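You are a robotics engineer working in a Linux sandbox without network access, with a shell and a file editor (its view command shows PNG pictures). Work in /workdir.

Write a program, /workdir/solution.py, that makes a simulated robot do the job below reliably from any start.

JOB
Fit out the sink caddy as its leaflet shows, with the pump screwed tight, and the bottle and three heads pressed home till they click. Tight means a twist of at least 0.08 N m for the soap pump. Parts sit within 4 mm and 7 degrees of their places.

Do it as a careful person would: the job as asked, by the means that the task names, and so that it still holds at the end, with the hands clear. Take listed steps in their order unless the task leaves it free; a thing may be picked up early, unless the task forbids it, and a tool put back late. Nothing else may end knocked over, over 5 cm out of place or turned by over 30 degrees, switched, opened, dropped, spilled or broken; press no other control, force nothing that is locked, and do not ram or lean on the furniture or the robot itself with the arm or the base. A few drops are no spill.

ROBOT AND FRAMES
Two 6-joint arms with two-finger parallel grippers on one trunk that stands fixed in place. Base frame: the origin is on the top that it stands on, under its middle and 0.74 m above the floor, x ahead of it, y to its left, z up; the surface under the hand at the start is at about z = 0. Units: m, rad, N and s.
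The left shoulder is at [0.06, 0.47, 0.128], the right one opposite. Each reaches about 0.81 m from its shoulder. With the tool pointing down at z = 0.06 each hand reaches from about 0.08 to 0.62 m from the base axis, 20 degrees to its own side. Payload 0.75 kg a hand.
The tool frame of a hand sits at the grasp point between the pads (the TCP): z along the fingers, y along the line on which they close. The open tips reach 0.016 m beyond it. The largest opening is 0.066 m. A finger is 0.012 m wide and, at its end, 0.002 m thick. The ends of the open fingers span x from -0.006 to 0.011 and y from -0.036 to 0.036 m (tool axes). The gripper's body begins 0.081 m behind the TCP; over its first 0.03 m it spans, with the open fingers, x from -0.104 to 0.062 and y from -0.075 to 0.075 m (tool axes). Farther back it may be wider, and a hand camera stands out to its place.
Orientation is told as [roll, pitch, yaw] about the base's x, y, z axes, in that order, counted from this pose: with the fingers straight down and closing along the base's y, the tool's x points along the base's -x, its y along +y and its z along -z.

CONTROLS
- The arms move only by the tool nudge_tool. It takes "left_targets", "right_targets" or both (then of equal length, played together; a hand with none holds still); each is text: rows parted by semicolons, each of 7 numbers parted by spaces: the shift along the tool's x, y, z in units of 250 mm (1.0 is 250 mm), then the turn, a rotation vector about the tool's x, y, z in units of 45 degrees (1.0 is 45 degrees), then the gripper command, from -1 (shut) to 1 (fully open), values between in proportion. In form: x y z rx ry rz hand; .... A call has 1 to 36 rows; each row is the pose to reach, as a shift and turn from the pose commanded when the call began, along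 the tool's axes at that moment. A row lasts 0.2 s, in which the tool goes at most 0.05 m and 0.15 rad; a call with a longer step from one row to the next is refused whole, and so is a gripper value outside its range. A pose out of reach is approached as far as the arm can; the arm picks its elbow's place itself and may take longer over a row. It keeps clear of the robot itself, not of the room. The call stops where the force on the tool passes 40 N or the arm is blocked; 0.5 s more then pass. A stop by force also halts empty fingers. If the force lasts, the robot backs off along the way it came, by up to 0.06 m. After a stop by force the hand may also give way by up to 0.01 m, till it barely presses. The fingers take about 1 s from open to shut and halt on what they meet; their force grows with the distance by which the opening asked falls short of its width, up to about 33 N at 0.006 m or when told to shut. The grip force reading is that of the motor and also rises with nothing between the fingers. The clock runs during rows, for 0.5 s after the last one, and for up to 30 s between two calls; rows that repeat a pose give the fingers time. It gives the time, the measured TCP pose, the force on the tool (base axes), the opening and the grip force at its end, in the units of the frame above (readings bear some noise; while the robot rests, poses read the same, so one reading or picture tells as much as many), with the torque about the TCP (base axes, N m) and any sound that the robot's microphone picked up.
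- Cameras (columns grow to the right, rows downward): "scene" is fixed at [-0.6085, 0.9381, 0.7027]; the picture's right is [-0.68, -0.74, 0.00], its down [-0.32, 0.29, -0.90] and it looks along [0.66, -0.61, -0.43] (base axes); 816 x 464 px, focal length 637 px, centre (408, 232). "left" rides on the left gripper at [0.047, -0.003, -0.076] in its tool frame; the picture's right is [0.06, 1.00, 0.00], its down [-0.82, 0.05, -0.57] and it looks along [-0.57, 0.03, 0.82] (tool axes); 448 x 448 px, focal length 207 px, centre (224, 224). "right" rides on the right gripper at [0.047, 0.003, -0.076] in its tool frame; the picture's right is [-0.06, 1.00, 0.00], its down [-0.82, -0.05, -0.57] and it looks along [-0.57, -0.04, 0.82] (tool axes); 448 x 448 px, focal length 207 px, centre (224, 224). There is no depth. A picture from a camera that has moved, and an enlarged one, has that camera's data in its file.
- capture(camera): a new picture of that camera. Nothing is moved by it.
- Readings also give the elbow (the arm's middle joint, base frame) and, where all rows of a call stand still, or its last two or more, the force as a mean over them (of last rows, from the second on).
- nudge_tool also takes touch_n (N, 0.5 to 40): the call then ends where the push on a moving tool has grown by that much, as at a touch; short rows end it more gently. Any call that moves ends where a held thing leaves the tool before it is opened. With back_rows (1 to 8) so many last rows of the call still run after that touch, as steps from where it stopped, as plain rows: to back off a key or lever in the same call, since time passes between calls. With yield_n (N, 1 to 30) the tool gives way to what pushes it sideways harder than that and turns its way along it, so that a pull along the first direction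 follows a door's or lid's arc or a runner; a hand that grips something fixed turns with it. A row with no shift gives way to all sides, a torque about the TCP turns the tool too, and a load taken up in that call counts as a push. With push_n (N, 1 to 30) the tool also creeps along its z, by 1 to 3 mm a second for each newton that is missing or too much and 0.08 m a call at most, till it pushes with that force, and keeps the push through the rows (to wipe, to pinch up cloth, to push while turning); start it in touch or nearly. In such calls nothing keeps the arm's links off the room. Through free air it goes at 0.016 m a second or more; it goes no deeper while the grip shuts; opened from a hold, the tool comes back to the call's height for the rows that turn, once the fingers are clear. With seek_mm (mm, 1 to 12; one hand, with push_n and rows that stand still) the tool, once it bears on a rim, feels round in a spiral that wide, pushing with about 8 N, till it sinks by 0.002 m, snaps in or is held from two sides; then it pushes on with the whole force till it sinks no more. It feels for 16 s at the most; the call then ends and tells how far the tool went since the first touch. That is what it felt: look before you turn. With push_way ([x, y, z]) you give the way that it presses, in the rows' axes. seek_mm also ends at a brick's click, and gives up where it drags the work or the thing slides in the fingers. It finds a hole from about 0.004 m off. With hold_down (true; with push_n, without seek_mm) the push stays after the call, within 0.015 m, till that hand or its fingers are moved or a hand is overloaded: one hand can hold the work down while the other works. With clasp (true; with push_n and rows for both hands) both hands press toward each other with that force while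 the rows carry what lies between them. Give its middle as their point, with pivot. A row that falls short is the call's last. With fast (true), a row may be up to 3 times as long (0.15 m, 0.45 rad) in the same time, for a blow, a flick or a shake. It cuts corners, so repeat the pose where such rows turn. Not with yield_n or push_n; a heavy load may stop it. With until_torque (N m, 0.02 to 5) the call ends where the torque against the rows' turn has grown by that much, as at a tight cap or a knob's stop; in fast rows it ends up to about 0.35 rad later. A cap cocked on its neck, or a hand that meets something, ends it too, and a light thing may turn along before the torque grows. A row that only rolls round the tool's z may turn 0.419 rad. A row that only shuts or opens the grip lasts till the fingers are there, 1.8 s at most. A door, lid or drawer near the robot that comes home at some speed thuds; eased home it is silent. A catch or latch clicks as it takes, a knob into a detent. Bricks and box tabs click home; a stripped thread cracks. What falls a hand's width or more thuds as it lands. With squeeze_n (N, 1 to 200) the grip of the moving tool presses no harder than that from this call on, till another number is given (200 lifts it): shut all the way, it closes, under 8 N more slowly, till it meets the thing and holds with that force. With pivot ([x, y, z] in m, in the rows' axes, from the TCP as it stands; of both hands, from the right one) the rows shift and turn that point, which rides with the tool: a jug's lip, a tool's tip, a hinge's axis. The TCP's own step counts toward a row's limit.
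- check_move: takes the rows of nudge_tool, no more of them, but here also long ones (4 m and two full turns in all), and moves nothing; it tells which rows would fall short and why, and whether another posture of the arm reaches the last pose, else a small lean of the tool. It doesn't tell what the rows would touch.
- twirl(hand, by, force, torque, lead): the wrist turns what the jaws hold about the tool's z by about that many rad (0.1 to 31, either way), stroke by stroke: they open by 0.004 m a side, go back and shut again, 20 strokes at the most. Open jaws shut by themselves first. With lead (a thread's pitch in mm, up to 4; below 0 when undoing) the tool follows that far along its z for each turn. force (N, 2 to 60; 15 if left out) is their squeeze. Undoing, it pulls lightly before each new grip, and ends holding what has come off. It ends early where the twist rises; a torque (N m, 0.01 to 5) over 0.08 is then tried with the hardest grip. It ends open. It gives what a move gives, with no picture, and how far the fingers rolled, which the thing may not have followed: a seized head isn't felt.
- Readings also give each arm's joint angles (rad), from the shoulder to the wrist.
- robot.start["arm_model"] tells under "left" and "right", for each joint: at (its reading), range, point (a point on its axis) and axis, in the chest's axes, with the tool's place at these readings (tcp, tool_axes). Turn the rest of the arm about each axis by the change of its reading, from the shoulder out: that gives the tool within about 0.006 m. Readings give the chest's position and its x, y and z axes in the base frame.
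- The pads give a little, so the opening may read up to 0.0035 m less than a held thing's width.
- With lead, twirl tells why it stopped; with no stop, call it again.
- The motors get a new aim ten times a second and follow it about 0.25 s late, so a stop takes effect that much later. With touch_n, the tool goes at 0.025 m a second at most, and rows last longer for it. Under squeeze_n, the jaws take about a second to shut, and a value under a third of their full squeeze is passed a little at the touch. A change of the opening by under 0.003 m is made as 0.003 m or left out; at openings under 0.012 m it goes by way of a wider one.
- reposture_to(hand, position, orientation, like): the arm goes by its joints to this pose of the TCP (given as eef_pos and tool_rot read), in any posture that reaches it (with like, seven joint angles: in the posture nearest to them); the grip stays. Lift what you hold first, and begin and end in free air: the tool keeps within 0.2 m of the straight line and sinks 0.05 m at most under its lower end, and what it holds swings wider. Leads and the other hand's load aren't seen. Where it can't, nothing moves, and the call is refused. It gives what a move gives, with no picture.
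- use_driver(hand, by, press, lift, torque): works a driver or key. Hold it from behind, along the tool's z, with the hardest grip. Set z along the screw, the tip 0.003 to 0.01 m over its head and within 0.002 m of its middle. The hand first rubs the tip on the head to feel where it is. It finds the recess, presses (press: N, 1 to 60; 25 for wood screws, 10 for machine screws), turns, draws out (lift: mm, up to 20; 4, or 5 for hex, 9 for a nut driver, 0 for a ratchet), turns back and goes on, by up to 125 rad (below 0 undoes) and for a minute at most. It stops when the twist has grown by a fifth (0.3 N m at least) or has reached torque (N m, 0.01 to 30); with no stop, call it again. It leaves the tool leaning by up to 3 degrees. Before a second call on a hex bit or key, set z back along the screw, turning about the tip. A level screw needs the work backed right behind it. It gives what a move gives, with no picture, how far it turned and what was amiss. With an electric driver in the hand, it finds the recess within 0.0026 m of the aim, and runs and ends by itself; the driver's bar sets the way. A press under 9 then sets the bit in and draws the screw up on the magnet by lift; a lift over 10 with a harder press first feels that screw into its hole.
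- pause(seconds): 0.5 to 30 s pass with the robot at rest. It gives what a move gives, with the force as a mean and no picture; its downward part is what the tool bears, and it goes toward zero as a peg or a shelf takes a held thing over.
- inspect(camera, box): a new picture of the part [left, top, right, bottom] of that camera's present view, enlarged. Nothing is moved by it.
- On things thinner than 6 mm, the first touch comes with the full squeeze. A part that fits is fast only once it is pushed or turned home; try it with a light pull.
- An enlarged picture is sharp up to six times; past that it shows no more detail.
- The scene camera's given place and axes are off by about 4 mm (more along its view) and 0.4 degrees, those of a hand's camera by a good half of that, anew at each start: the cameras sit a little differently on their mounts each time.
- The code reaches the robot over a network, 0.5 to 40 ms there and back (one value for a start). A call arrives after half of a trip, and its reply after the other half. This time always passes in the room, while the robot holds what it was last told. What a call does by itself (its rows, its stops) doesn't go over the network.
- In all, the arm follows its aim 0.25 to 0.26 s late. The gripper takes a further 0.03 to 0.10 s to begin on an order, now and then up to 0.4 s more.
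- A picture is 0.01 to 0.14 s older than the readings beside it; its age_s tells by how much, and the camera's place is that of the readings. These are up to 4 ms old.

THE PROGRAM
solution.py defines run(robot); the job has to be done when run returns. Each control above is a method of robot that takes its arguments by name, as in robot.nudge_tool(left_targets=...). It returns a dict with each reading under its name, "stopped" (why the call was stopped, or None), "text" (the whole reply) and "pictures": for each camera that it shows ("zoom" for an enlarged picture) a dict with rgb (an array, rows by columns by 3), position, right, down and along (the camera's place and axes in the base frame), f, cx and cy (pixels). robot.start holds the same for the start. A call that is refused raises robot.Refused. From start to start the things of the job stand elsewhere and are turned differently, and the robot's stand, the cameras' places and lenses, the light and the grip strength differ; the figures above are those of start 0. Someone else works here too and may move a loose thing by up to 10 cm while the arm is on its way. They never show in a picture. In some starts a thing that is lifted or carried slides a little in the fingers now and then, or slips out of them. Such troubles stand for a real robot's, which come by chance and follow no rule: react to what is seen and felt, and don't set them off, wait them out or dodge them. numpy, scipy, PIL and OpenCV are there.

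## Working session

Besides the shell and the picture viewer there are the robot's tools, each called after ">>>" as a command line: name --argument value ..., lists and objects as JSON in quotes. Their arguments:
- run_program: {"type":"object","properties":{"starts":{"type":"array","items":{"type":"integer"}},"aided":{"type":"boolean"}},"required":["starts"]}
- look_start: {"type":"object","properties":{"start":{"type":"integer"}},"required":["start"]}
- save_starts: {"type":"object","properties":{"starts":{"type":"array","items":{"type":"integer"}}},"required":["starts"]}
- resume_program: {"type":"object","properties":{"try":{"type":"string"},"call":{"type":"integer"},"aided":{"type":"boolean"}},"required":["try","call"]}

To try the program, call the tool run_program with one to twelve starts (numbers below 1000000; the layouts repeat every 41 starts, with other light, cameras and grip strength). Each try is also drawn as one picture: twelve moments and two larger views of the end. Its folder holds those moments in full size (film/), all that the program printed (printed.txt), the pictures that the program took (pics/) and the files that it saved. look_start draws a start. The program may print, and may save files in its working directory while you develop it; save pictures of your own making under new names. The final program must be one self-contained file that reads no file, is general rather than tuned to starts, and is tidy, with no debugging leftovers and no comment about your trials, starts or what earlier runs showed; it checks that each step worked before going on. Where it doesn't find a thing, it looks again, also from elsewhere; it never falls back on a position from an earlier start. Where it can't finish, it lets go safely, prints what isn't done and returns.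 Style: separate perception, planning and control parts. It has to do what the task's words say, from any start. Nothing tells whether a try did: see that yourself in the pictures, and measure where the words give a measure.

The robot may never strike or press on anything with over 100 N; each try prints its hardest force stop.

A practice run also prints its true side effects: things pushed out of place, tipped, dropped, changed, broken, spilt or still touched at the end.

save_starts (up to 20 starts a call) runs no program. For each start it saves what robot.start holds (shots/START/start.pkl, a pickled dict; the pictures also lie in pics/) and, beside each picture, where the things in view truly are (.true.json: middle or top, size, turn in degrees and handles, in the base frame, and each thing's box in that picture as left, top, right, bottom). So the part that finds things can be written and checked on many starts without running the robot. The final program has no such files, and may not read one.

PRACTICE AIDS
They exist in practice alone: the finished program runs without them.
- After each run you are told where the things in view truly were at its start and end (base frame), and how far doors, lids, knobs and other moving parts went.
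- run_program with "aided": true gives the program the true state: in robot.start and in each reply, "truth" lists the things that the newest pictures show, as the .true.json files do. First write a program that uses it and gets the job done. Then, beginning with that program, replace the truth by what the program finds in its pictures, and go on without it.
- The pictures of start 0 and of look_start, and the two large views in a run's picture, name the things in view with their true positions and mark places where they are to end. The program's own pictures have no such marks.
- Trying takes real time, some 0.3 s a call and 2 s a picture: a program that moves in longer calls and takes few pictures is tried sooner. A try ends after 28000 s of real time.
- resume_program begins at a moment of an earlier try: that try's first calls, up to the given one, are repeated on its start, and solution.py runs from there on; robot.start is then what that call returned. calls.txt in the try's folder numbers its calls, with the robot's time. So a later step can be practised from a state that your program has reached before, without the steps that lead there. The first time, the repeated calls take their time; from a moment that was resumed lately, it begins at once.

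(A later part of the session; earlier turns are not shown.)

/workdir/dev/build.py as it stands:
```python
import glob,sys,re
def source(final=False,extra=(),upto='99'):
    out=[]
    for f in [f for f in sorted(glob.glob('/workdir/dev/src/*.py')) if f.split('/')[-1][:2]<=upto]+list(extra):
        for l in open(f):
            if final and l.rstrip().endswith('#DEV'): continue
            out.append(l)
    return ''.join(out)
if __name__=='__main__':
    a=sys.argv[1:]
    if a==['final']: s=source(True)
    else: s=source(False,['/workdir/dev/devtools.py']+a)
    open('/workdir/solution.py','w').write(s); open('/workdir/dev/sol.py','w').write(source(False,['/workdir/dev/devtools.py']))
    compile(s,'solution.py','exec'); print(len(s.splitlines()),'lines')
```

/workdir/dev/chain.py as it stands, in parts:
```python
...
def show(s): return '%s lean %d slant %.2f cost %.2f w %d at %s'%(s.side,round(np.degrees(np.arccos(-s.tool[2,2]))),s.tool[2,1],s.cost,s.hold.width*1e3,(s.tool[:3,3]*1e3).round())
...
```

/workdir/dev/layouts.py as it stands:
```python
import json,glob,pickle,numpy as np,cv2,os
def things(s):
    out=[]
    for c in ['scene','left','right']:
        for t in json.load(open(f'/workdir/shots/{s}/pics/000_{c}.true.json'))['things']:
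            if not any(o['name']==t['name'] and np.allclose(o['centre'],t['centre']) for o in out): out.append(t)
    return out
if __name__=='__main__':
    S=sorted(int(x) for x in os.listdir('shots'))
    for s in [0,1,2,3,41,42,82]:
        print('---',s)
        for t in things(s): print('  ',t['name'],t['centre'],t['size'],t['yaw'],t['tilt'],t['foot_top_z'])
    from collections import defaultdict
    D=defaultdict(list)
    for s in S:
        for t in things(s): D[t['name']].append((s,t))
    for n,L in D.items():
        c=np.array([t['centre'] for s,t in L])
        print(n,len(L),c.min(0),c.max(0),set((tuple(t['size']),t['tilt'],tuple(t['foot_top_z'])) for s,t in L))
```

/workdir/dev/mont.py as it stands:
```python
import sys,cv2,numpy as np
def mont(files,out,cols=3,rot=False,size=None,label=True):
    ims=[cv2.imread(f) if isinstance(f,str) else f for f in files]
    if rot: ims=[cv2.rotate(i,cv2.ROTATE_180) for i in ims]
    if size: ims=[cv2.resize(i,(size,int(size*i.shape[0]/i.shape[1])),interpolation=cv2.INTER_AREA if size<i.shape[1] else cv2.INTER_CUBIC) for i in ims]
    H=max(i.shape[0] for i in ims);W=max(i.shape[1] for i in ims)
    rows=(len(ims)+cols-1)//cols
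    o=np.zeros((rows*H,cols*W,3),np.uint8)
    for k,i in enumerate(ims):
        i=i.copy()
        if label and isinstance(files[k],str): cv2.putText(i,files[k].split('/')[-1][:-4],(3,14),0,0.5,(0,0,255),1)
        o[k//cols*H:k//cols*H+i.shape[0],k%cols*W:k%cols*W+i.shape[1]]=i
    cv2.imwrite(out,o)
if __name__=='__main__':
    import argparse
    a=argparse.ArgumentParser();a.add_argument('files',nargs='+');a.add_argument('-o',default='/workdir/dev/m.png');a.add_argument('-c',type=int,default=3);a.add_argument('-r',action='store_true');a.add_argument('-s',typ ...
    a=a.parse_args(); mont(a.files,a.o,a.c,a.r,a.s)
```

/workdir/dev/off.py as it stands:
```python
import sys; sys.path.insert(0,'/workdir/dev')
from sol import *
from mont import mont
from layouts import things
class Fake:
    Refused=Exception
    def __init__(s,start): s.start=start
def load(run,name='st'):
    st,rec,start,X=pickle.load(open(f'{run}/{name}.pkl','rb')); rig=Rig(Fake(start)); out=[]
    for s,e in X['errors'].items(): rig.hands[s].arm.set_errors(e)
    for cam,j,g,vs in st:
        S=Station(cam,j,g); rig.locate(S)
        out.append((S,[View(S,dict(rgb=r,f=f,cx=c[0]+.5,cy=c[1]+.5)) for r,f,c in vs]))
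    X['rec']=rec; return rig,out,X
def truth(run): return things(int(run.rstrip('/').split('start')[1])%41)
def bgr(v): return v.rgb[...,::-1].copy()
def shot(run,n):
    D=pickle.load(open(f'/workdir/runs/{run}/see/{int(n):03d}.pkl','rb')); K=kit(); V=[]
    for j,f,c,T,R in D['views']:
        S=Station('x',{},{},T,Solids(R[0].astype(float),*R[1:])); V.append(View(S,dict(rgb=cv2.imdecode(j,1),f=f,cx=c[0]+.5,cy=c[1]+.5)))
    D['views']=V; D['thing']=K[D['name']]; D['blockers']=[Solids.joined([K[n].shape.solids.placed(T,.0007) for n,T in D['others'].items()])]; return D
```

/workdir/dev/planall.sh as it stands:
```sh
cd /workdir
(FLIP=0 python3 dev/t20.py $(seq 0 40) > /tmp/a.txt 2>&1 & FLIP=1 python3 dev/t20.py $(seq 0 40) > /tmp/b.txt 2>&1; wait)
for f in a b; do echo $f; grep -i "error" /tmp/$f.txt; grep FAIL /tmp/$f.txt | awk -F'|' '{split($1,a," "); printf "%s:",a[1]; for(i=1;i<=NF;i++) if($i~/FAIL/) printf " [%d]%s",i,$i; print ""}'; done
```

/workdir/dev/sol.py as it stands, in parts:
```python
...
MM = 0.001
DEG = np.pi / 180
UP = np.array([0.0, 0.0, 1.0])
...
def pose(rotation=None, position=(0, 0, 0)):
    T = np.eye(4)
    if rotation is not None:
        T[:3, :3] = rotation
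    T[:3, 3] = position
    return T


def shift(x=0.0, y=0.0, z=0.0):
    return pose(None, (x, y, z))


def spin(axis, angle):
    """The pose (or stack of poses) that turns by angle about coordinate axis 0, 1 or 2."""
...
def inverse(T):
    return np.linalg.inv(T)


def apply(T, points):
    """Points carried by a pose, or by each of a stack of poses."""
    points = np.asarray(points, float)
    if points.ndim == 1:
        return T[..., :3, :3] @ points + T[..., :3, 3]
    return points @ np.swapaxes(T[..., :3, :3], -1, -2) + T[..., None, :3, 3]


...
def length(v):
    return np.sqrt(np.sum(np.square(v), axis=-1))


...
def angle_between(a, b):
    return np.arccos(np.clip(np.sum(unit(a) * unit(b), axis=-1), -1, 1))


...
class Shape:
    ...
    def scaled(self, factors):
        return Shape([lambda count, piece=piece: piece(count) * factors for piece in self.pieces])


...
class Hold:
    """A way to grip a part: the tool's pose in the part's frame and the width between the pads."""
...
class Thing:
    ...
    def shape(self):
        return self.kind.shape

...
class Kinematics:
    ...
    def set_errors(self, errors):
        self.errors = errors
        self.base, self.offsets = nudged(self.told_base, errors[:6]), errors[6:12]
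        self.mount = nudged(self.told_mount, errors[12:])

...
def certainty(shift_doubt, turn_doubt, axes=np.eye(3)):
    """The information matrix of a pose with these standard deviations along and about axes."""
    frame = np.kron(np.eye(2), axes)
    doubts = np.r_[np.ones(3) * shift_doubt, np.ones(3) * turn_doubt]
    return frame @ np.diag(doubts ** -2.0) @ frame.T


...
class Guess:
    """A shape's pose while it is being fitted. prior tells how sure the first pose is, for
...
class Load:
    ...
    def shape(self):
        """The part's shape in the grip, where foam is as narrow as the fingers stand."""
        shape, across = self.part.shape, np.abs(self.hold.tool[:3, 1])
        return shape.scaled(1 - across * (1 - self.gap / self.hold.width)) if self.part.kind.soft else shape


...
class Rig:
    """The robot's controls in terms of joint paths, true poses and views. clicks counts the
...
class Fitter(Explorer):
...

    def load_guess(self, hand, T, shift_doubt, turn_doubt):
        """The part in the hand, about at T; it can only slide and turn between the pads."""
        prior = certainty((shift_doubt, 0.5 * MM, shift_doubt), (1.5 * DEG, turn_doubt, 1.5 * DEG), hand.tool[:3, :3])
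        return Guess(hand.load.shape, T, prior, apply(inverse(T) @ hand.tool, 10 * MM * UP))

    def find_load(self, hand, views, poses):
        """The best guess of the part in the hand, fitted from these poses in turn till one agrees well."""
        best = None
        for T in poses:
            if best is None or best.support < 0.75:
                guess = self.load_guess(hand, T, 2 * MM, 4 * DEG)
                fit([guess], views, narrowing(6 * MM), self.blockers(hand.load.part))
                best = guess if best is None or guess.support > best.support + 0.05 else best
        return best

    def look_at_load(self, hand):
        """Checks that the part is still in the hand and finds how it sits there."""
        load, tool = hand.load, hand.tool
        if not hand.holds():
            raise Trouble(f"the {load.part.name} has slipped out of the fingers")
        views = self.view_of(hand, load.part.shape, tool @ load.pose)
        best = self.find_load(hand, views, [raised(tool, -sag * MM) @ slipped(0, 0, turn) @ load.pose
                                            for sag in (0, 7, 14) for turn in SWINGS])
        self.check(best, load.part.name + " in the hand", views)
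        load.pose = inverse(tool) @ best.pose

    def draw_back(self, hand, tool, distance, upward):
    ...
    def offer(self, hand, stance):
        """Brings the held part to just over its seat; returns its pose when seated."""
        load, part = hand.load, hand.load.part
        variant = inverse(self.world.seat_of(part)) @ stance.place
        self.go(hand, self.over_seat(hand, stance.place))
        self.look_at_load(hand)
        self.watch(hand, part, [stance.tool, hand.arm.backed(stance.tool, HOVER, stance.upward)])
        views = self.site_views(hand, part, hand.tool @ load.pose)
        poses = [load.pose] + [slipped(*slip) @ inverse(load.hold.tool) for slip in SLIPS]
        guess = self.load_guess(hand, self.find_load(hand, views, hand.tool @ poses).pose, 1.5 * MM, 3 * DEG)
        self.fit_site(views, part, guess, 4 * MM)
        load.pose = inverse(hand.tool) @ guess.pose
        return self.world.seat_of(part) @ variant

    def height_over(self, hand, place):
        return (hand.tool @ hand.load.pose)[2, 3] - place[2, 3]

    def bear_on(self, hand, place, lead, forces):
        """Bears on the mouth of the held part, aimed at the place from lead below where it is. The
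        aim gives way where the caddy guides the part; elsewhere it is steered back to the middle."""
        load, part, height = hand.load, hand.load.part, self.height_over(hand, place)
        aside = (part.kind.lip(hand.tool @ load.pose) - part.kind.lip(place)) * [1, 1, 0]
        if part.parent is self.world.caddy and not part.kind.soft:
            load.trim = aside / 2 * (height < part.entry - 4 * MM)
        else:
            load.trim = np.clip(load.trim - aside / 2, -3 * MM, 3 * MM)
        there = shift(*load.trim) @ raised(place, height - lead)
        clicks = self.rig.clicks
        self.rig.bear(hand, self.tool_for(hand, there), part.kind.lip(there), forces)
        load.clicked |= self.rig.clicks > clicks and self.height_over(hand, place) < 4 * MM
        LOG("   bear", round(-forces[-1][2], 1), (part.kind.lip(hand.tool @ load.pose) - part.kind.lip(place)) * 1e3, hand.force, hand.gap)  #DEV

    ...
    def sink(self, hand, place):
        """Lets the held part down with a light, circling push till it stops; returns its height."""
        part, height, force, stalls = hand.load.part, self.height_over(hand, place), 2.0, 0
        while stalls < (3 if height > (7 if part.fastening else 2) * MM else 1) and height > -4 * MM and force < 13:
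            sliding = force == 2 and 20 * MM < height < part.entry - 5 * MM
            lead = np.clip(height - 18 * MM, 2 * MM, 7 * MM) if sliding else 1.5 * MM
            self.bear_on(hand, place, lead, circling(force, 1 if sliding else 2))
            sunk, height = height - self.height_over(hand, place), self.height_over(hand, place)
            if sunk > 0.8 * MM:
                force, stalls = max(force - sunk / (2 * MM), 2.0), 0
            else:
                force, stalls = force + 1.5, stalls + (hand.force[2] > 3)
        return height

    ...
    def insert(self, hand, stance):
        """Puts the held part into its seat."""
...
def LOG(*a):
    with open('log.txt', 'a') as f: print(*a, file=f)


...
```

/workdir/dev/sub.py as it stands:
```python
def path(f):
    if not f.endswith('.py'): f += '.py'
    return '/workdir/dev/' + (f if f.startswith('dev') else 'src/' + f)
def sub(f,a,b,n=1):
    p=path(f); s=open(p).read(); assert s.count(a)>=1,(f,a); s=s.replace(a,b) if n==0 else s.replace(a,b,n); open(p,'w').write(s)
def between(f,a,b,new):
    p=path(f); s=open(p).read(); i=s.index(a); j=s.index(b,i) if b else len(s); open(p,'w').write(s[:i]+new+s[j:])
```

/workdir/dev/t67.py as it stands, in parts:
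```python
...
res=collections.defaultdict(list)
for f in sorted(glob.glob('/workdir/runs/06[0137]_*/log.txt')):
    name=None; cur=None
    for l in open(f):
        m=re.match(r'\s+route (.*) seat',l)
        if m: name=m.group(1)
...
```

```bash
cd /workdir/dev && cat > t69.py <<'E'
import pickle,sys,glob,numpy as np
for a in sys.argv[1:]:
    r,s=a.split('_'); t=pickle.load(open('/workdir/runs/%03d_start%s/truths.pkl'%(int(r),s),'rb')); rows=[]; cad=None
    for n,tr in t:
        for x in tr or []:
            if x['name']=='sink caddy': cad=x
        for x in tr or []:
            if x['name']=='caddy divider' and cad and 0.062<x['centre'][2]<0.078:
                y=np.radians(cad['yaw']); d=np.array(x['centre'][:2])-cad['centre'][:2]; u=d@[np.cos(y),np.sin(y)]*1e3; v=d@[-np.sin(y),np.cos(y)]*1e3
                if abs(v)<10 and -50<u<10: rows.append((n,u,v,x['centre'][2]*1e3,(x['yaw']-cad['yaw']+90)%180-90,x['tilt']))
    rows=np.array(rows); groups=np.split(rows,np.flatnonzero(np.diff(rows[:,0])>8)+1)
    for g in groups: print(a,int(g[0,0]),len(g),'u %.1f v %.1f yaw %.1f tilt first %.1f last %.1f'%(*g[:12,[1,2,4]].mean(0),g[:3,5].mean(),g[-3:,5].mean()))
E
python3 t69.py 67_41 63_41 63_22 67_27 67_35 63_27 67_36 61_19
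```

```text
67_41 139 7 u -39.0 v 0.1 yaw 0.0 tilt first 0.7 last 1.0
67_41 189 32 u -3.5 v 0.7 yaw 0.0 tilt first 2.0 last 2.0
63_41 138 24 u -39.6 v 1.0 yaw 0.0 tilt first 1.0 last 0.3
63_41 203 143 u -3.5 v 1.1 yaw 0.1 tilt first 2.0 last 2.3
63_22 166 8 u -39.5 v -0.1 yaw -0.2 tilt first 0.7 last 0.7
63_22 215 23 u -3.8 v -0.7 yaw -0.8 tilt first 0.3 last 1.0
67_27 188 9 u -40.1 v 0.0 yaw -0.3 tilt first 1.7 last 1.7
67_27 267 8 u -4.0 v 0.2 yaw 0.0 tilt first 1.3 last 1.3
67_35 162 8 u -39.5 v 0.2 yaw -0.4 tilt first 0.3 last 0.3
67_35 239 25 u -3.0 v -0.1 yaw 1.0 tilt first 0.7 last 0.7
63_27 188 7 u -40.3 v -0.4 yaw 0.0 tilt first 1.7 last 2.0
63_27 353 36 u -4.7 v 1.9 yaw -0.2 tilt first 0.7 last 2.0
63_27 406 39 u -4.4 v 1.0 yaw 0.0 tilt first 0.0 last 1.0
67_36 165 4 u -39.0 v -0.4 yaw 0.0 tilt first 0.7 last 0.7
67_36 235 47 u -2.7 v -1.1 yaw 1.9 tilt first 0.3 last 13.3
67_36 322 1 u -4.1 v -1.9 yaw 0.0 tilt first 16.0 last 16.0
67_36 338 17 u -3.9 v -0.7 yaw 0.0 tilt first 0.3 last 0.0
61_19 139 32 u -39.0 v 0.3 yaw 0.0 tilt first 0.0 last 0.0
61_19 217 9 u -4.1 v 0.1 yaw 0.1 tilt first 0.3 last 1.0
```

```bash
cd /workdir/dev && cat > t68.py <<'E'
from off import *
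import glob,re
for f in sorted(glob.glob('/workdir/runs/06[0137]_*/log.txt'))+['/workdir/runs/068_start69/log.txt']:
    run=f.split('/')[-2]; name=None; cur=None; res=[]
    st,rec,start,X=pickle.load(open(f'/workdir/runs/{run}/st1.pkl','rb')); rig=Rig(Fake(start))
    for s,e in X['errors'].items(): rig.hands[s].arm.set_errors(e)
    for l in open(f):
        m=re.match(r'\s+route (.*) seat',l)
        if m: name=m.group(1)
        if l.startswith('   seat '):
            cur=dict(n=0,name=name,lean=l.split()[3],side=l.split()[1]); res.append(cur)
        m=re.match(r'\s+\[(\d+)\] (.*) sup ([\d.]+) seen',l)
        if m and cur and cur['n']==0:
            if m.group(2)==name+' in the hand': cur['own']=int(m.group(1))
            if m.group(2)==name: cur['fin']=int(m.group(1))
        if l.startswith('   at 4.0') and cur: cur['n']+=1
    for c in res:
        if 'divider' in c['name'] and c['n'] and 'fin' in c:
            try: A,B=(pickle.load(open(f'/workdir/runs/{run}/see/{c[k]:03d}.pkl','rb')) for k in('own','fin'))
            except Exception as e: continue
            out=''
            for D in (A,B):
                tool=D['views'][0][3]@inverse(rig.hands[c['side']].arm.mount); P=inverse(tool)@D['pose']; n=P[:3,0]*np.sign(P[1,0])
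                y=(n@P[:3,3]-n@(10*MM*UP))*1e3
                out+=' | %5.1f %5.1f %5.1f'%(np.degrees(n[0]),np.degrees(n[2]),y)
            print(run[1:].replace('start',''),c['name'][:3],c['side'][0],c['lean'],c['n'],out,'<<<'*(c['n']>1))
E
python3 t68.py | paste - - | expand -t 66
```

```text
60_10 fir l 30 1  |   0.0   1.0   0.1 |   0.0   1.0   0.1         60_10 sec l 15 1  |  -0.1   0.2   0.0 |  -0.2   0.3   0.1 
60_11 fir l 15 1  |  -0.2   0.2   0.1 |  -0.1   0.1  -0.0         60_11 sec l 30 2  |  -0.0   1.0   0.2 |   0.3   1.2   0.1 <<<
60_12 fir l 42 1  |   0.5   0.4   0.0 |   0.7   0.5   0.1         60_12 sec l 30 1  |   0.2   0.3   0.0 |   0.2   0.3   0.0 
60_13 fir l 15 1  |  -0.1   0.1  -0.1 |  -0.1   0.1  -0.2         60_13 sec l 15 1  |   0.3   0.0  -0.1 |   0.2   0.0  -0.1 
60_14 fir l 0 1  |  -0.2  -0.3   0.1 |  -0.3  -0.2   0.1          60_14 sec l 0 1  |  -0.1  -0.2   0.1 |  -0.2  -1.1   0.2 
60_15 fir l 0 1  |   0.0  -0.1   0.1 |   0.1   0.2   0.1          60_15 sec l 0 2  |   0.1  -0.5   0.1 |   0.3   0.1   0.1 <<<
60_16 fir l 30 2  |   0.1   0.1   0.2 |   0.2   0.2   0.2 <<<     60_16 sec l 15 1  |  -0.2   0.0   0.1 |  -0.2   0.1   0.1 
60_17 fir l 0 2  |  -0.2   0.1  -0.1 |  -0.4   0.1  -0.1 <<<      60_17 sec l 0 1  |  -0.5   0.2  -0.1 |  -0.3  -0.1  -0.2 
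60_8 fir l 30 1  |   0.2  -0.0   0.2 |   0.1  -0.1   0.1          60_8 sec l 15 1  |   0.1  -0.4   0.2 |   0.2   0.1   0.2 
60_9 fir l 0 1  |  -0.1   0.2   0.0 |  -0.0   0.0  -0.0           60_9 sec l 0 1  |   0.0   0.2   0.0 |   0.3   0.0   0.0 
61_12 fir l 42 1  |   0.7   0.7   0.1 |   0.9   0.6   0.0         61_12 sec l 30 1  |   0.5   0.8   0.1 |   0.6   0.8   0.0 
61_18 fir l 15 1  |  -0.2  -0.4  -0.0 |  -0.1  -0.6   0.0         61_18 sec l 30 1  |   0.3   0.3   0.0 |  -0.0   1.0   0.0 
61_19 fir l 15 4  |  -0.3   0.3  -0.1 |  -0.3   0.1  -0.2 <<<     61_19 sec l 30 1  |  -0.2   0.2  -0.0 |  -0.3  -0.1  -0.2 
61_20 fir l 30 1  |   0.3   0.1  -0.0 |   0.3   0.1  -0.0         61_20 sec l 30 1  |   0.4  -1.0   0.3 |   0.3   0.2   0.2 
61_21 fir l 0 1  |  -0.0   0.3  -0.3 |   0.3  -0.3  -0.2          61_21 sec l 0 1  |  -0.0   0.4  -0.2 |   0.3   0.3  -0.3 
61_23 fir l 54 1  |   0.1  -0.0  -0.0 |   0.3   0.0   0.1         61_23 sec l 30 1  |   0.2  -0.0   0.0 |   0.1   0.1   0.0 
61_24 fir r 30 1  |  -0.0   0.0   0.1 |  -0.1   0.2   0.2         61_24 sec r 30 1  |  -0.2   0.0   0.1 |  -0.6   0.6   0.0 
61_25 fir l 15 1  |   0.0   0.1  -0.1 |  -0.0   0.1  -0.1         61_25 sec l 0 1  |  -0.1   0.2  -0.1 |  -0.1   0.2  -0.1 
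61_26 fir l 15 1  |   0.1  -0.2  -0.0 |  -0.1   0.3  -0.0         61_26 sec l 0 1  |   0.1   0.4   0.1 |  -0.1   0.2   0.0 
63_22 fir l 30 1  |   0.6   0.1   0.1 |   0.6   0.9   0.1         63_22 sec l 42 3  |  -0.0  -0.0  -0.0 |   0.7  -0.7   0.6 <<<
63_27 fir l 30 1  |  -0.1  -0.0   0.4 |  -0.1   0.0   0.4         63_27 sec r 30 6  |   0.1  -0.2   0.1 |   0.3  -0.1   0.2 <<<
63_27 sec r 30 6  |  -0.1  -0.1   0.3 |   0.3  -0.2   0.2 <<<     63_34 fir l 15 1  |  -0.5   0.2   0.1 |  -0.4   0.0  -0.0 
63_34 sec l 15 1  |  -0.1   0.0   0.1 |   0.0   0.1   0.1         63_35 fir r 30 1  |   0.4  -0.3  -0.0 |   0.4  -0.4   0.1 
63_35 sec r 30 1  |   0.3  -0.3  -0.1 |   0.3  -0.2   0.1         63_37 fir l 0 1  |  -0.1   0.1  -0.0 |   0.0   0.1  -0.1 
63_37 sec l 0 1  |   0.1   0.2  -0.0 |   0.2   0.2  -0.0          63_38 fir l 15 1  |  -0.3   0.3   0.1 |  -0.3   0.1   0.0 
63_38 sec l 0 1  |  -0.4   0.2   0.1 |  -0.1   0.2   0.1          63_39 fir l 0 1  |   0.3   0.2   0.1 |   0.4   0.1   0.0 
63_39 sec l 0 1  |   0.1   0.2   0.0 |   0.1   0.2   0.1          63_40 fir l 42 1  |   0.0   0.9   0.1 |   0.1   1.0   0.1 
63_40 sec l 30 1  |  -0.1   1.0   0.1 |   0.3   0.8   0.1         63_41 fir l 0 3  |  -0.2   0.5  -0.2 |  -0.2   0.4  -0.2 <<<
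63_41 sec l 0 6  |  -0.0  -0.4  -0.2 |  -0.0  -1.9  -0.0 <<<      63_41 sec l 0 6  |  -0.1  -1.9  -0.0 |  -0.1  -2.7   0.0 <<<
63_41 sec l 0 6  |   0.1  -2.8   0.1 |   0.2  -2.8  -0.0 <<<      63_41 sec l 0 4  |   0.1  -2.8   0.1 |   0.1  -2.9   0.0 <<<
67_24 fir r 42 1  |  -0.1   0.0   0.1 |  -0.2   0.1   0.1         67_27 fir l 42 1  |   0.0  -0.1   0.1 |  -0.2  -0.2   0.1 
67_27 sec r 54 1  |  -1.3   1.6  -0.1 |  -0.4  -0.2   0.1         67_35 fir r 42 1  |   0.3  -0.2  -0.1 |   0.2  -0.4  -0.0 
67_35 sec r 54 3  |   0.1  -0.1  -0.0 |  -0.5   0.8  -0.2 <<<     67_36 fir r 42 1  |  -0.1  -0.3  -0.1 |  -0.4  -0.3  -0.1 
67_36 sec r 42 5  |  -1.5   1.1  -0.5 |  -1.5   1.1  -0.4 <<<     67_36 sec r 15 2  |   0.5  -0.3   0.2 |  -0.2  -0.1   0.1 <<<
67_37 fir l 0 1  |  -0.1   0.1   0.1 |   0.2  -0.0   0.0          67_37 sec l 0 1  |  -0.1   0.2   0.1 |   0.3   0.1   0.1 
67_41 fir l 0 1  |  -0.1  -0.3  -0.2 |  -0.2  -0.7  -0.2          67_41 sec l 0 4  |  -0.0  -0.4  -0.1 |  -0.0  -2.0   0.0 <<<
68_69 fir r 42 4  |   0.1  -0.2  -0.2 |  -1.6   1.4  -0.8 <<<     68_69 fir l 42 1  |  -0.3   0.1   0.1 |  -0.2  -0.1   0.1 
```

```bash
cd /workdir/dev && cat > t67.py <<'E'
import glob,re,collections,numpy as np
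res=collections.defaultdict(list)
for f in sorted(glob.glob('/workdir/runs/06[0137]_*/log.txt')):
    name=None; cur=None
    for l in open(f):
        m=re.match(r'\s+route (.*) seat',l)
        if m: name=m.group(1)
        if l.startswith('   seat '): cur=[0,f[15:25].replace('start','')+f[25:26].strip('/'),0]; res[name].append(cur)
        if 'snap down' in l or l.startswith('TROUBLE') or 'CHECKPOINT' in l: cur=None
        m=re.match(r'\s+bear ([\d.]+) \[(.*?)\]',l)
        if m and cur:
            v=[float(x) for x in m.group(2).split()]
            if np.hypot(*v[:2])>cur[0] and v[2]>8: cur[0]=round(np.hypot(*v[:2]),1); cur[2]=round(v[2])
for n,v in res.items(): print(n,[(float(a),b,c) for a,b,c in sorted(v)[::-1][:6]])
E
python3 t67.py
```

```text
first divider [(3.5, '61_20', 14), (3.2, '63_27', 21), (2.1, '60_17', 32), (1.9, '67_27', 10), (1.8, '63_39', 10), (1.8, '61_18', 8)]
second divider [(30.5, '63_27', 45), (28.9, '63_27', 45), (9.5, '67_36', 10), (2.6, '63_22', 32), (2.4, '67_36', 32), (2.3, '67_35', 16)]
bottle [(3.8, '60_14', 11), (2.7, '60_8/l', 8), (2.4, '61_12', 25), (1.9, '60_17', 10), (1.7, '63_41', 13), (1.7, '61_25', 24)]
pump [(2.7, '63_35', 68), (2.3, '61_23', 70), (2.0, '63_37', 9), (1.2, '60_8/l', 13), (1.1, '61_18', 67), (0.6, '63_40', 8)]
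pump head [(9.8, '60_14', 12), (3.0, '60_11', 9), (2.1, '63_22', 10), (1.8, '60_9/l', 9), (0.8, '61_21', 8), (0.6, '60_15', 8)]
dish handle [(7.2, '61_23', 32), (3.8, '67_35', 12), (3.8, '61_24', 22), (3.6, '63_39', 9), (3.5, '67_36', 8), (3.4, '61_12', 11)]
cup handle [(4.5, '67_35', 12), (4.0, '60_16', 15), (3.8, '63_40', 8), (3.5, '60_8/l', 10), (3.4, '61_25', 11), (2.8, '63_39', 11)]
dish head [(4.2, '60_12', 9), (3.7, '61_24', 10), (2.4, '63_39', 9), (1.9, '60_8/l', 9), (1.6, '60_15', 8), (1.4, '63_41', 8)]
cup head [(3.1, '61_25', 9), (2.3, '63_35', 8), (0.8, '61_20', 8), (0.7, '60_11', 8), (0.6, '60_16', 9), (0.5, '61_21', 9)]
blue pad [(4.5, '63_22', 43), (4.5, '61_23', 47), (4.1, '60_14', 48), (3.7, '63_40', 46), (3.6, '60_13', 48), (3.3, '61_20', 51)]
yellow pad [(4.1, '60_16', 51), (3.8, '60_8/l', 41), (3.3, '67_36', 47), (3.2, '63_38', 41), (3.2, '60_12', 50), (3.1, '67_35', 50)]
red pad [(9.4, '61_25', 13), (7.4, '61_12', 22), (4.4, '63_35', 46), (4.2, '60_14', 47), (4.1, '60_10', 44), (3.6, '60_8/l', 34)]
```

```bash
cd /workdir && python3 - <<'E'
import sys; sys.path.insert(0,'dev')
from sub import *
between('85_skills',"    def load_guess(","    def find_load(",'''    def load_guess(self, hand, T, shift_doubt, turn_doubt):
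        """The part in the hand, about at T; it can only slide and turn between the pads. A plate
        lies flat on them, whatever its thin edges seem to show."""
        hold, play = hand.load.hold, 1.0
        if hold.width < 5 * MM:
            slip, play = inverse(hand.tool) @ T @ hold.tool, 0.05
            T = hand.tool @ shift(*slip[:3, 3] * [1, 0, 1]) @ spin(1, np.arctan2(slip[0, 2], slip[2, 2])) @ inverse(hold.tool)
        prior = certainty((shift_doubt, play * 0.5 * MM, shift_doubt), (play * 1.5 * DEG, turn_doubt, play * 1.5 * DEG),
                          hand.tool[:3, :3])
        return Guess(hand.load.shape, T, prior, apply(inverse(T) @ hand.tool, 10 * MM * UP))

''')
sub('85_skills','''    def bear_on(self''','''    def astray(self, hand, place):
        """How far to the side of its place the mouth of the held part is."""
        lip = hand.load.part.kind.lip
        return (lip(hand.tool @ hand.load.pose) - lip(place)) * [1, 1, 0]

    def bear_on(self''')
sub('85_skills','''        load, part, height = hand.load, hand.load.part, self.height_over(hand, place)
        aside = (part.kind.lip(hand.tool @ load.pose) - part.kind.lip(place)) * [1, 1, 0]
        if part.parent is self.world.caddy and not part.kind.soft:
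''','''        load, part = hand.load, hand.load.part
        height, aside = self.height_over(hand, place), self.astray(hand, place)
        if part.guided:
''')
sub('85_skills','''        """Lets the held part down with a light, circling push till it stops; returns its height."""''','''        """Lets the held part down with a light, circling push till it stops, or strays as it does
        when it turns in the fingers; returns its height."""''')
sub('85_skills','''            sunk, height = height - self.height_over(hand, place), self.height_over(hand, place)
''','''            sunk, height = height - self.height_over(hand, place), self.height_over(hand, place)
            if part.guided and length(self.astray(hand, place)) > 5 * MM:
                break
''')
E
sed -n 1,86p dev/src/15_parts.py; sed -n 100,157p dev/src/15_parts.py
```

```text
@dataclass(eq=False)
class Hold:
    """A way to grip a part: the tool's pose in the part's frame and the width between the pads."""
    tool: np.ndarray
    width: float
    cost: float = 0.0

    @property
    def gap(self):
        return min(self.width + 12 * MM, OPEN)


def holds(height, back, width, leans, headings=(0,), cost=0.0, aside=0, frame=np.eye(4)):
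    """Holds aimed at a point of the z axis of the frame (the part's own if left out), or aside (mm)
    of it, leaning about the closing line by each of the leans (degrees) either way. back (mm) keeps
    the TCP short of that point."""
    return [Hold(frame @ spin(2, heading * DEG) @ shift(np.sign(lean) * aside * MM, 0, height * MM)
                 @ spin(1, lean * DEG) @ DOWNWARD @ shift(z=-back * MM), width * MM, cost)
            for heading in headings for lean in sorted({*leans, *(-a for a in leans)})]


def pushes(height, gap, headings=(0,)):
    """Holds in which the fingertips, this far apart (mm), stand just over a face at this height."""
    return holds(height, 19, gap - 12, (0, 15, 30), headings)


def lying(height, side=0):
    """The rest of a part whose axis lies level at this height (mm)."""
    return shift(z=height * MM) @ spin(1, np.pi / 2) @ spin(2, side * DEG)


def upturned(height):
    """The rest of a part of this height (mm) that stands on its head."""
    return shift(z=height * MM) @ spin(1, np.pi)


@dataclass(eq=False)
class Kind:
    """What is known about a sort of thing. turns: how often it looks the same in a full turn
    about its z. rests: its usual poses on a table; it may be set down in the first `stable` of them.
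    spills: further poses, after a fall and on the way back from one.
    mouth: the height of the rim with which it meets its parent last. telltale: a piece that tells
    which way round it stands."""
    shape: Shape
    turns: int = 1
    rests: tuple = (np.eye(4),)
    holds: list = ()
    stable: int = 1
    reversible: bool = False
    soft: bool = False
    mouth: float = 0.0
    pushes: list = ()
    telltale: Shape = None
    spills: tuple = ()

    @cached_property
    def symmetries(self):
        turned = spin(2, np.arange(self.turns) * 2 * np.pi / self.turns)
        over = shift(*self.shape.centre) @ spin(1, np.pi) @ shift(*-self.shape.centre)
        return np.concatenate([turned, turned @ over]) if self.reversible else turned

    def lip(self, T):
        """The middle of the mouth when it stands at T, whichever way up."""
        return apply(T, UP * (self.mouth if T[2, 2] > -0.5 else 2 * self.shape.centre[2]))

    def repeats(self, T):
        """How often it looks the same in a full turn about the vertical when it rests at T."""
        return self.turns if abs(T[2, 2]) > 0.9 else 1 + self.reversible


ROUND = 24
STANDING = np.eye(4)
ASIDE = [shift(z=10.35 * MM) @ spin(2, turn * DEG) @ spin(0, np.pi / 2) for turn in (-12, 192)]
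LEANS = (0, 15, 30, 42, 54, 70, 90)


def handle_kind(shape, neck):
    return Kind(shape, ROUND, (STANDING,), holds(neck, 0, 17, LEANS[:5]) + holds(neck - 6, 8, 17, LEANS[3:], cost=0.2)
                + holds(25, 6, 26, (90, 115), cost=0.5), spills=(lying(12.85),))


KINDS = {
    "caddy": Kind(CADDY),
    "block": Kind(BLOCK, telltale=TOWER),
                      + holds(10.35, 10, 26, (180, 160), (0, 180), 0.8) + holds(0, 8, 21, (0, 20), (0,), 0.8, frame=ASIDE[0])
                      + holds(0, 8, 21, (0, 20), (0,), 0.8, frame=ASIDE[1]),
                      pushes=pushes(20.7, 12, range(0, 360, 45)), spills=(lying(12.9, 78), lying(12.9, -78), upturned(20.7))),
    "dish handle": handle_kind(DISH_HANDLE, 73),
    "cup handle": handle_kind(CUP_HANDLE, 84),
    "dish head": Kind(DISH_HEAD, ROUND, (STANDING,), holds(24, 6, 42, (*LEANS, 126, 138, 180)),
                      pushes=pushes(43.3, 12), spills=(lying(21), upturned(43.3))),
    "cup head": Kind(CUP_HEAD, ROUND, (STANDING, lying(20)), holds(38, 3, 40, LEANS) + holds(32, 10, 40, (90,), cost=0.2)
                     + holds(8, 8, 30, (90, 110, 135), cost=0.4), stable=2, pushes=pushes(60, 12), spills=(upturned(60),)),
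    "pad": Kind(PAD, 2, (STANDING, lying(12.4), lying(27.6, 90)), holds(68, 10, 55, (7, 22, *LEANS)) + holds(74, 10, 55, (0, 7, 12, 18, 24), cost=0.2)
                + holds(42.5, 10, 55, (70, 90), cost=0.1) + holds(68, 6, 25, LEANS[3:], (90,), 0.5),
                stable=2, reversible=True, soft=True),
}


@dataclass(eq=False)
class Thing:
    """A thing on the table. paints names, for each piece of its shape, the main colour and then
    lesser ones. A part has a seat: its pose on its parent once fitted; entry is how far above the
    seat it first meets anything. rider_of is the thing that it now stands in or on, and packed its
    pose in the packing block for as long as it is there. fast: it has clicked or is screwed tight.
    sought: it has been searched for before, so it may have fallen since; last: about where it was
    lost; perched: it has fallen onto or against other things."""
    name: str
    kind: Kind
    paints: tuple
    parent: "Thing" = None
    seat: np.ndarray = None
    entry: float = 0.0
    fastening: str = None
    pose: np.ndarray = None
    rider_of: "Thing" = None
    packed: np.ndarray = None
    fast: bool = False
    fitted: bool = False
    sought: bool = False
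    last: np.ndarray = None
    perched: bool = False

    @property
    def shape(self):
        return self.kind.shape

    @property
    def depth(self):
        """How far it has to be lifted straight up to come free."""
        return 8 * MM + (self.entry if self.rider_of is self.parent else 20 * MM * bool(self.rider_of or self.perched))


def kit():
    """The caddy, block and leaflet, then the parts in the leaflet's order."""
    things = {name: Thing(name, KINDS[name], tuple(paints.split(","))) for name, paints in (
        ("caddy", "white black"), ("leaflet", "white tan black red pink orange yellow blue sky"), ("block", "tan white, tan"))}

    def add(name, kind, paints, parent, x, z, entry, fastening=None):
        things[name] = Thing(name, KINDS[kind], tuple(paints.split(",")), things[parent],
                             shift(x * MM, 0, z * MM), entry * MM, fastening)
```

```bash
cd /workdir && python3 - <<'E'
import sys; sys.path.insert(0,'dev')
from sub import *
sub('15_parts','''    @property
    def depth(self):''','''    @property
    def guided(self):
        """Whether the walls of the caddy guide it on its way in."""
        return self.parent.name == "caddy" and not self.kind.soft

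    @property
    def depth(self):''')
sub('85_skills','''        load.pose = inverse(tool) @ best.pose
''','''        load.update(inverse(tool) @ best.pose)
''')
sub('85_skills','''        load.pose = inverse(hand.tool) @ guess.pose
''','''        load.update(inverse(hand.tool) @ guess.pose)
''')
E
sed -n 1,58p dev/src/70_control.py; sed -n 95,125p dev/devtools.py
```

```text
# ======================================================================================
# Control: the two arms, their grippers and the cameras
# ======================================================================================

DEADBAND = np.array([0.8, 0.8, 1, 2, 2, 4]) * 1e-3
STIFFNESS = np.array([50, 285, 265, 25, 55, 15])
RESISTANCE = 10.0


@dataclass
class Load:
    """A part in a hand: the hold by which it was taken, its pose in the tool frame, the opening at
    which it was taken, the sideways correction of the aim while it is pushed and whether it has
    been heard to click in this grip."""
    part: Thing
    hold: Hold
    pose: np.ndarray
    gap: float
    trim: np.ndarray = 0.0
    clicked: bool = False

    @cached_property
    def shape(self):
        """The part's shape in the grip, where foam is as narrow as the fingers stand."""
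        shape, across = self.part.shape, np.abs(self.hold.tool[:3, 1])
        return shape.scaled(1 - across * (1 - self.gap / self.hold.width)) if self.part.kind.soft else shape


class Hand:
    """One arm with its gripper: its last readings and what it was last told (aim, as joint
    angles). adrift means that the robot has changed that command by itself."""

    def __init__(self, side, start):
        self.side, self.arm = side, Kinematics(side, start)
        self.opening = 1.0
        self.load = None
        self.aim = None
        self.adrift = False
        self.read(start)

    def read(self, reply):
        self.q = self.arm.joints(reply, self.side)
        self.gap = reply[self.side + "_finger_gap"]
        self.torque = np.array(reply[self.side + "_wrist_torque"])
        self.force = np.array(reply.get(self.side + "_mean force", reply[self.side + "_wrist_force"]))

    @property
    def tool(self):
        return self.arm.tool(self.q)

    def holds(self):
        """Whether the fingers still stand about as they did when they took their load."""
        return self.load is not None and self.gap > 0.6 * self.load.gap


class Rig:
            if r['stopped'] or new: LOG('   call', s.n, name, r['stopped'], new)
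            return r
        return f


def checkpoint(ex, tag):
    R = ex.rig.robot; W = ex.world
    S = dict(n=R.n, clicks=(ex.rig.clicks, ex.rig.pops, ex.unheard), start=R.start, edges=W.edges, surveys=ex.surveys, things={n: (t.pose, t.rider_of and t.rider_of.name, t.packed, t.fitted, t.fast) for n, t in W.things.items()},
             hands={h.side: (h.arm.errors, h.q, h.gap, h.aim, h.opening, h.adrift, h.load and (h.load.part.name, (h.load.hold.tool, h.load.hold.width), h.load.pose, h.load.gap)) for h in ex.hands})
    pickle.dump(S, open('cp_%d.pkl' % R.n, 'wb')); LOG('CHECKPOINT', tag, R.n, 't', R.last['t'], 'cpu %.0f' % time.process_time())


def restore(robot, cls):
    """dev/resume.txt holds the checkpoint file to go on from"""
    if robot.start['t'] < 1: return cls(Counted(robot)), False
    S = pickle.load(open('/workdir/' + open('/workdir/dev/resume.txt').read().strip(), 'rb')); ex = cls(Counted(robot, S['n'], S['start'])); load_state(ex, S); return ex, True


def load_state(ex, S):
    W = ex.world; W.edges = S['edges'] if len(S['edges']) == 4 else Edges(-0.07, 0.68, *S['edges']); ex.surveys = S.get('surveys', 1)
    for n, (T, r, *more) in S['things'].items():
        t = W.things[n]; t.sought = True; t.pose = T; t.rider_of = r and W.things[r]
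        if more: t.packed, t.fitted, t.fast = (more + [False])[:3]
        else: t.fitted = bool(t.parent) and t.rider_of is t.parent
    for h in ex.hands:
        e, h.q, h.gap, h.aim, h.opening, h.adrift, l = S['hands'][h.side]; h.arm.set_errors(e)
        h.load = l and Load(W.things[l[0]], next((k for k in W.things[l[0]].kind.holds if np.allclose(k.tool, l[1][0])), Hold(*l[1])), l[2], l[3])
    ex.rig.clicks, ex.rig.pops, ex.unheard = S.get("clicks", (S.get("latches", 0), 0, 0)); ex.remap()


def MOVE(hand, reply):
```

```bash
cd /workdir && python3 - <<'E'
import sys; sys.path.insert(0,'dev')
from sub import *
sub('70_control','''        return shape.scaled(1 - across * (1 - self.gap / self.hold.width)) if self.part.kind.soft else shape
''','''        return shape.scaled(1 - across * (1 - self.gap / self.hold.width)) if self.part.kind.soft else shape

    def update(self, pose):
        """Notes how the part sits in the fingers; if it has swung far, it is now in another hold."""
        self.pose = pose
        if angle_between(pose[2, :3], self.hold.tool[:3, 2]) > 10 * DEG:
            LOG("   swung", round(angle_between(pose[2, :3], self.hold.tool[:3, 2]) / DEG))  #DEV
            self.hold = Hold(inverse(pose), self.hold.width)
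''')
E
python3 dev/build.py; grep -n "TROUBLE" runs/068_start70/log.txt runs/068_start78/log.txt | grep -v "on purpose" | cut -c1-140 | sed 's/runs.068_start//;s/log.txt//' | awk '{$2="";print}' | head -70
```

```text
3122 lines
70/:113:TROUBLE  the first divider was not found
70/:163:TROUBLE  the first divider was not found
70/:218:TROUBLE  the first divider was not found
70/:275:TROUBLE  the first divider was not found
70/:328:TROUBLE  the first divider was not found
70/:415:TROUBLE  the pump is not where it was expected
70/:903:TROUBLE  the blue pad is not where it was expected
70/:925:TROUBLE  no way was found to bring the blue pad to its place
70/:981:TROUBLE  the blue pad is not where it was expected
70/:1104:TROUBLE  the yellow pad does not sit right yet
78/:84:TROUBLE  there is no free way for the arm
78/:103:TROUBLE  there is no free way for the arm
78/:135:TROUBLE  there is no free way for the arm
78/:159:TROUBLE  there is no free way for the arm
78/:211:TROUBLE  there is no free way for the arm
78/:276:TROUBLE  there is no free way for the arm
78/:298:TROUBLE  there is no free way for the arm
78/:321:TROUBLE  the second divider is not where it was expected
78/:370:TROUBLE  there is no free way for the arm
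78/:389:TROUBLE  there is no free way for the arm
78/:652:TROUBLE  the pump head was not found
78/:695:TROUBLE  the pump head was not found
78/:732:TROUBLE  the pump head was not found
78/:774:TROUBLE  the pump head was not found
78/:813:TROUBLE  the pump head was not found
78/:1075:TROUBLE  the cup head was not found
78/:1099:TROUBLE  the cup head was not found
78/:1123:TROUBLE  the cup head was not found
78/:1147:TROUBLE  the cup head was not found
78/:1175:TROUBLE  the cup head was not found
78/:1230:TROUBLE  the blue pad does not sit right yet
78/:1339:TROUBLE  the yellow pad is not where it was expected
78/:1383:TROUBLE  the yellow pad is not where it was expected
78/:1450:TROUBLE  the yellow pad is not where it was expected
78/:1552:TROUBLE  the red pad does not sit right yet
78/:1584:TROUBLE  the yellow pad is not where it was expected
78/:1640:TROUBLE  the yellow pad is not where it was expected
```

```bash
cd /workdir && sed -n 868,990p runs/068_start70/log.txt | grep -v "confirm\|caddy sup\|check_move\|  bear\|   at " | cut -c1-130
```

```text
  [121] blue pad sup 0.99 seen 150 moved [-0.4  0.2  0.6] mm [-0.6  1.2 -0.3] deg
   eased in [ 0.94 -0.76  0.78] [ 1.3 -0.4 -1.9]
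   grasp gap 0.0394
  [122] blue pad in the hand sup 0.98 seen 116 moved [-1.1 -0.7 -1.9] mm [ 1.2 -0.4 -0.7] deg
CHECKPOINT picked 1948 t 2413.0 cpu 399
   route blue pad seat 0.1
   seat left lean 15 up 0.0 cost 0.1 [300.8   -3.58  87.61]
  [123] blue pad in the hand sup 0.96 seen 114 moved [-0.1  0.3  0.2] mm [ 4.6 -0.1  0. ] deg
  [126] blue pad sup 0.97 seen 704 moved [-0.1  0.1 -0. ] mm [-0.   0.4 -0.1] deg
  [127] snap down
  [130] blue pad sup 0.54 seen 586 moved [-0.1 -0.6  0.6] mm [-1.5  0.1  0.5] deg
TROUBLE 1993 the blue pad is not where it was expected
   seek first divider None
   seek first divider None
      candidate blue pad [[267.78  -2.34  42.5 ]] 95 0.29 0.5
      hunt blue pad [286.78  -5.46  66.11] [0.89 1.14 0.77 0.44]
   seek blue pad [286.78  -5.46  66.11]
CHECKPOINT blue pad 2109 t 2604.7 cpu 417
TROUBLE 2109 no way was found to bring the blue pad to its place
      candidate first divider [[688.14 429.47  34.4 ]] -180 0.88 0.51
      candidate first divider [[688.1  431.99  28.  ]] 0 0.92 0.52
   seek first divider [688.1  431.99  28.  ]
CHECKPOINT blue pad 2177 t 2695.6 cpu 423
   route blue pad seat 1.49
   pick right lean 35 up 0.0 cost 1.4 [268.87  -6.91  94.94]
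  [131] blue pad sup 0.96 seen 206 moved [ 3.3  5.4 -6.6] mm [-1.3 -1.6  0.1] deg
  [132] blue pad sup 0.93 seen 214 moved [-0.5 -2.4  2.8] mm [ 0.9 -0.4 -0.1] deg
   eased in [-0.09 -0.2  -1.24] [ 0.3 -2.7 -0.3]
   grasp gap 0.0393
  [133] blue pad in the hand sup 0.93 seen 262 moved [-0.4  1.5 -0.7] mm [ 0.3  0.2 -0.8] deg
CHECKPOINT picked 2197 t 2719.2 cpu 425
   route blue pad seat 0.09
   seat right lean 15 up 0.0 cost 0.09 [300.6   -8.33  87.61]
  [134] blue pad in the hand sup 0.96 seen 256 moved [-0.2  0.6  0.3] mm [-3.1 -0.1  0.1] deg
  [137] blue pad sup 0.96 seen 895 moved [0.2 0.1 3. ] mm [-0.8  0.  -1.4] deg
  [138] snap down
  [141] blue pad sup 0.54 seen 861 moved [-0.  -0.1  0.6] mm [-0.1 -0.3  0.6] deg
TROUBLE 2245 the blue pad is not where it was expected
      candidate first divider [[ 527.29 -267.1     1.9 ]] 100 0.83 0.79
   seek first divider None
```

```bash
cd /workdir && timeout 570 bash dev/planall.sh; wc -l /tmp/a.txt /tmp/b.txt; FAR=0.64 FLIP=0 timeout 60 python3 dev/t20.py 17
```

```text
  14 /tmp/a.txt
  15 /tmp/b.txt
  29 total
Still running in the background as job /tmp/bash_jobs.1000/a4d32fbc6583 (pid 14020).
```

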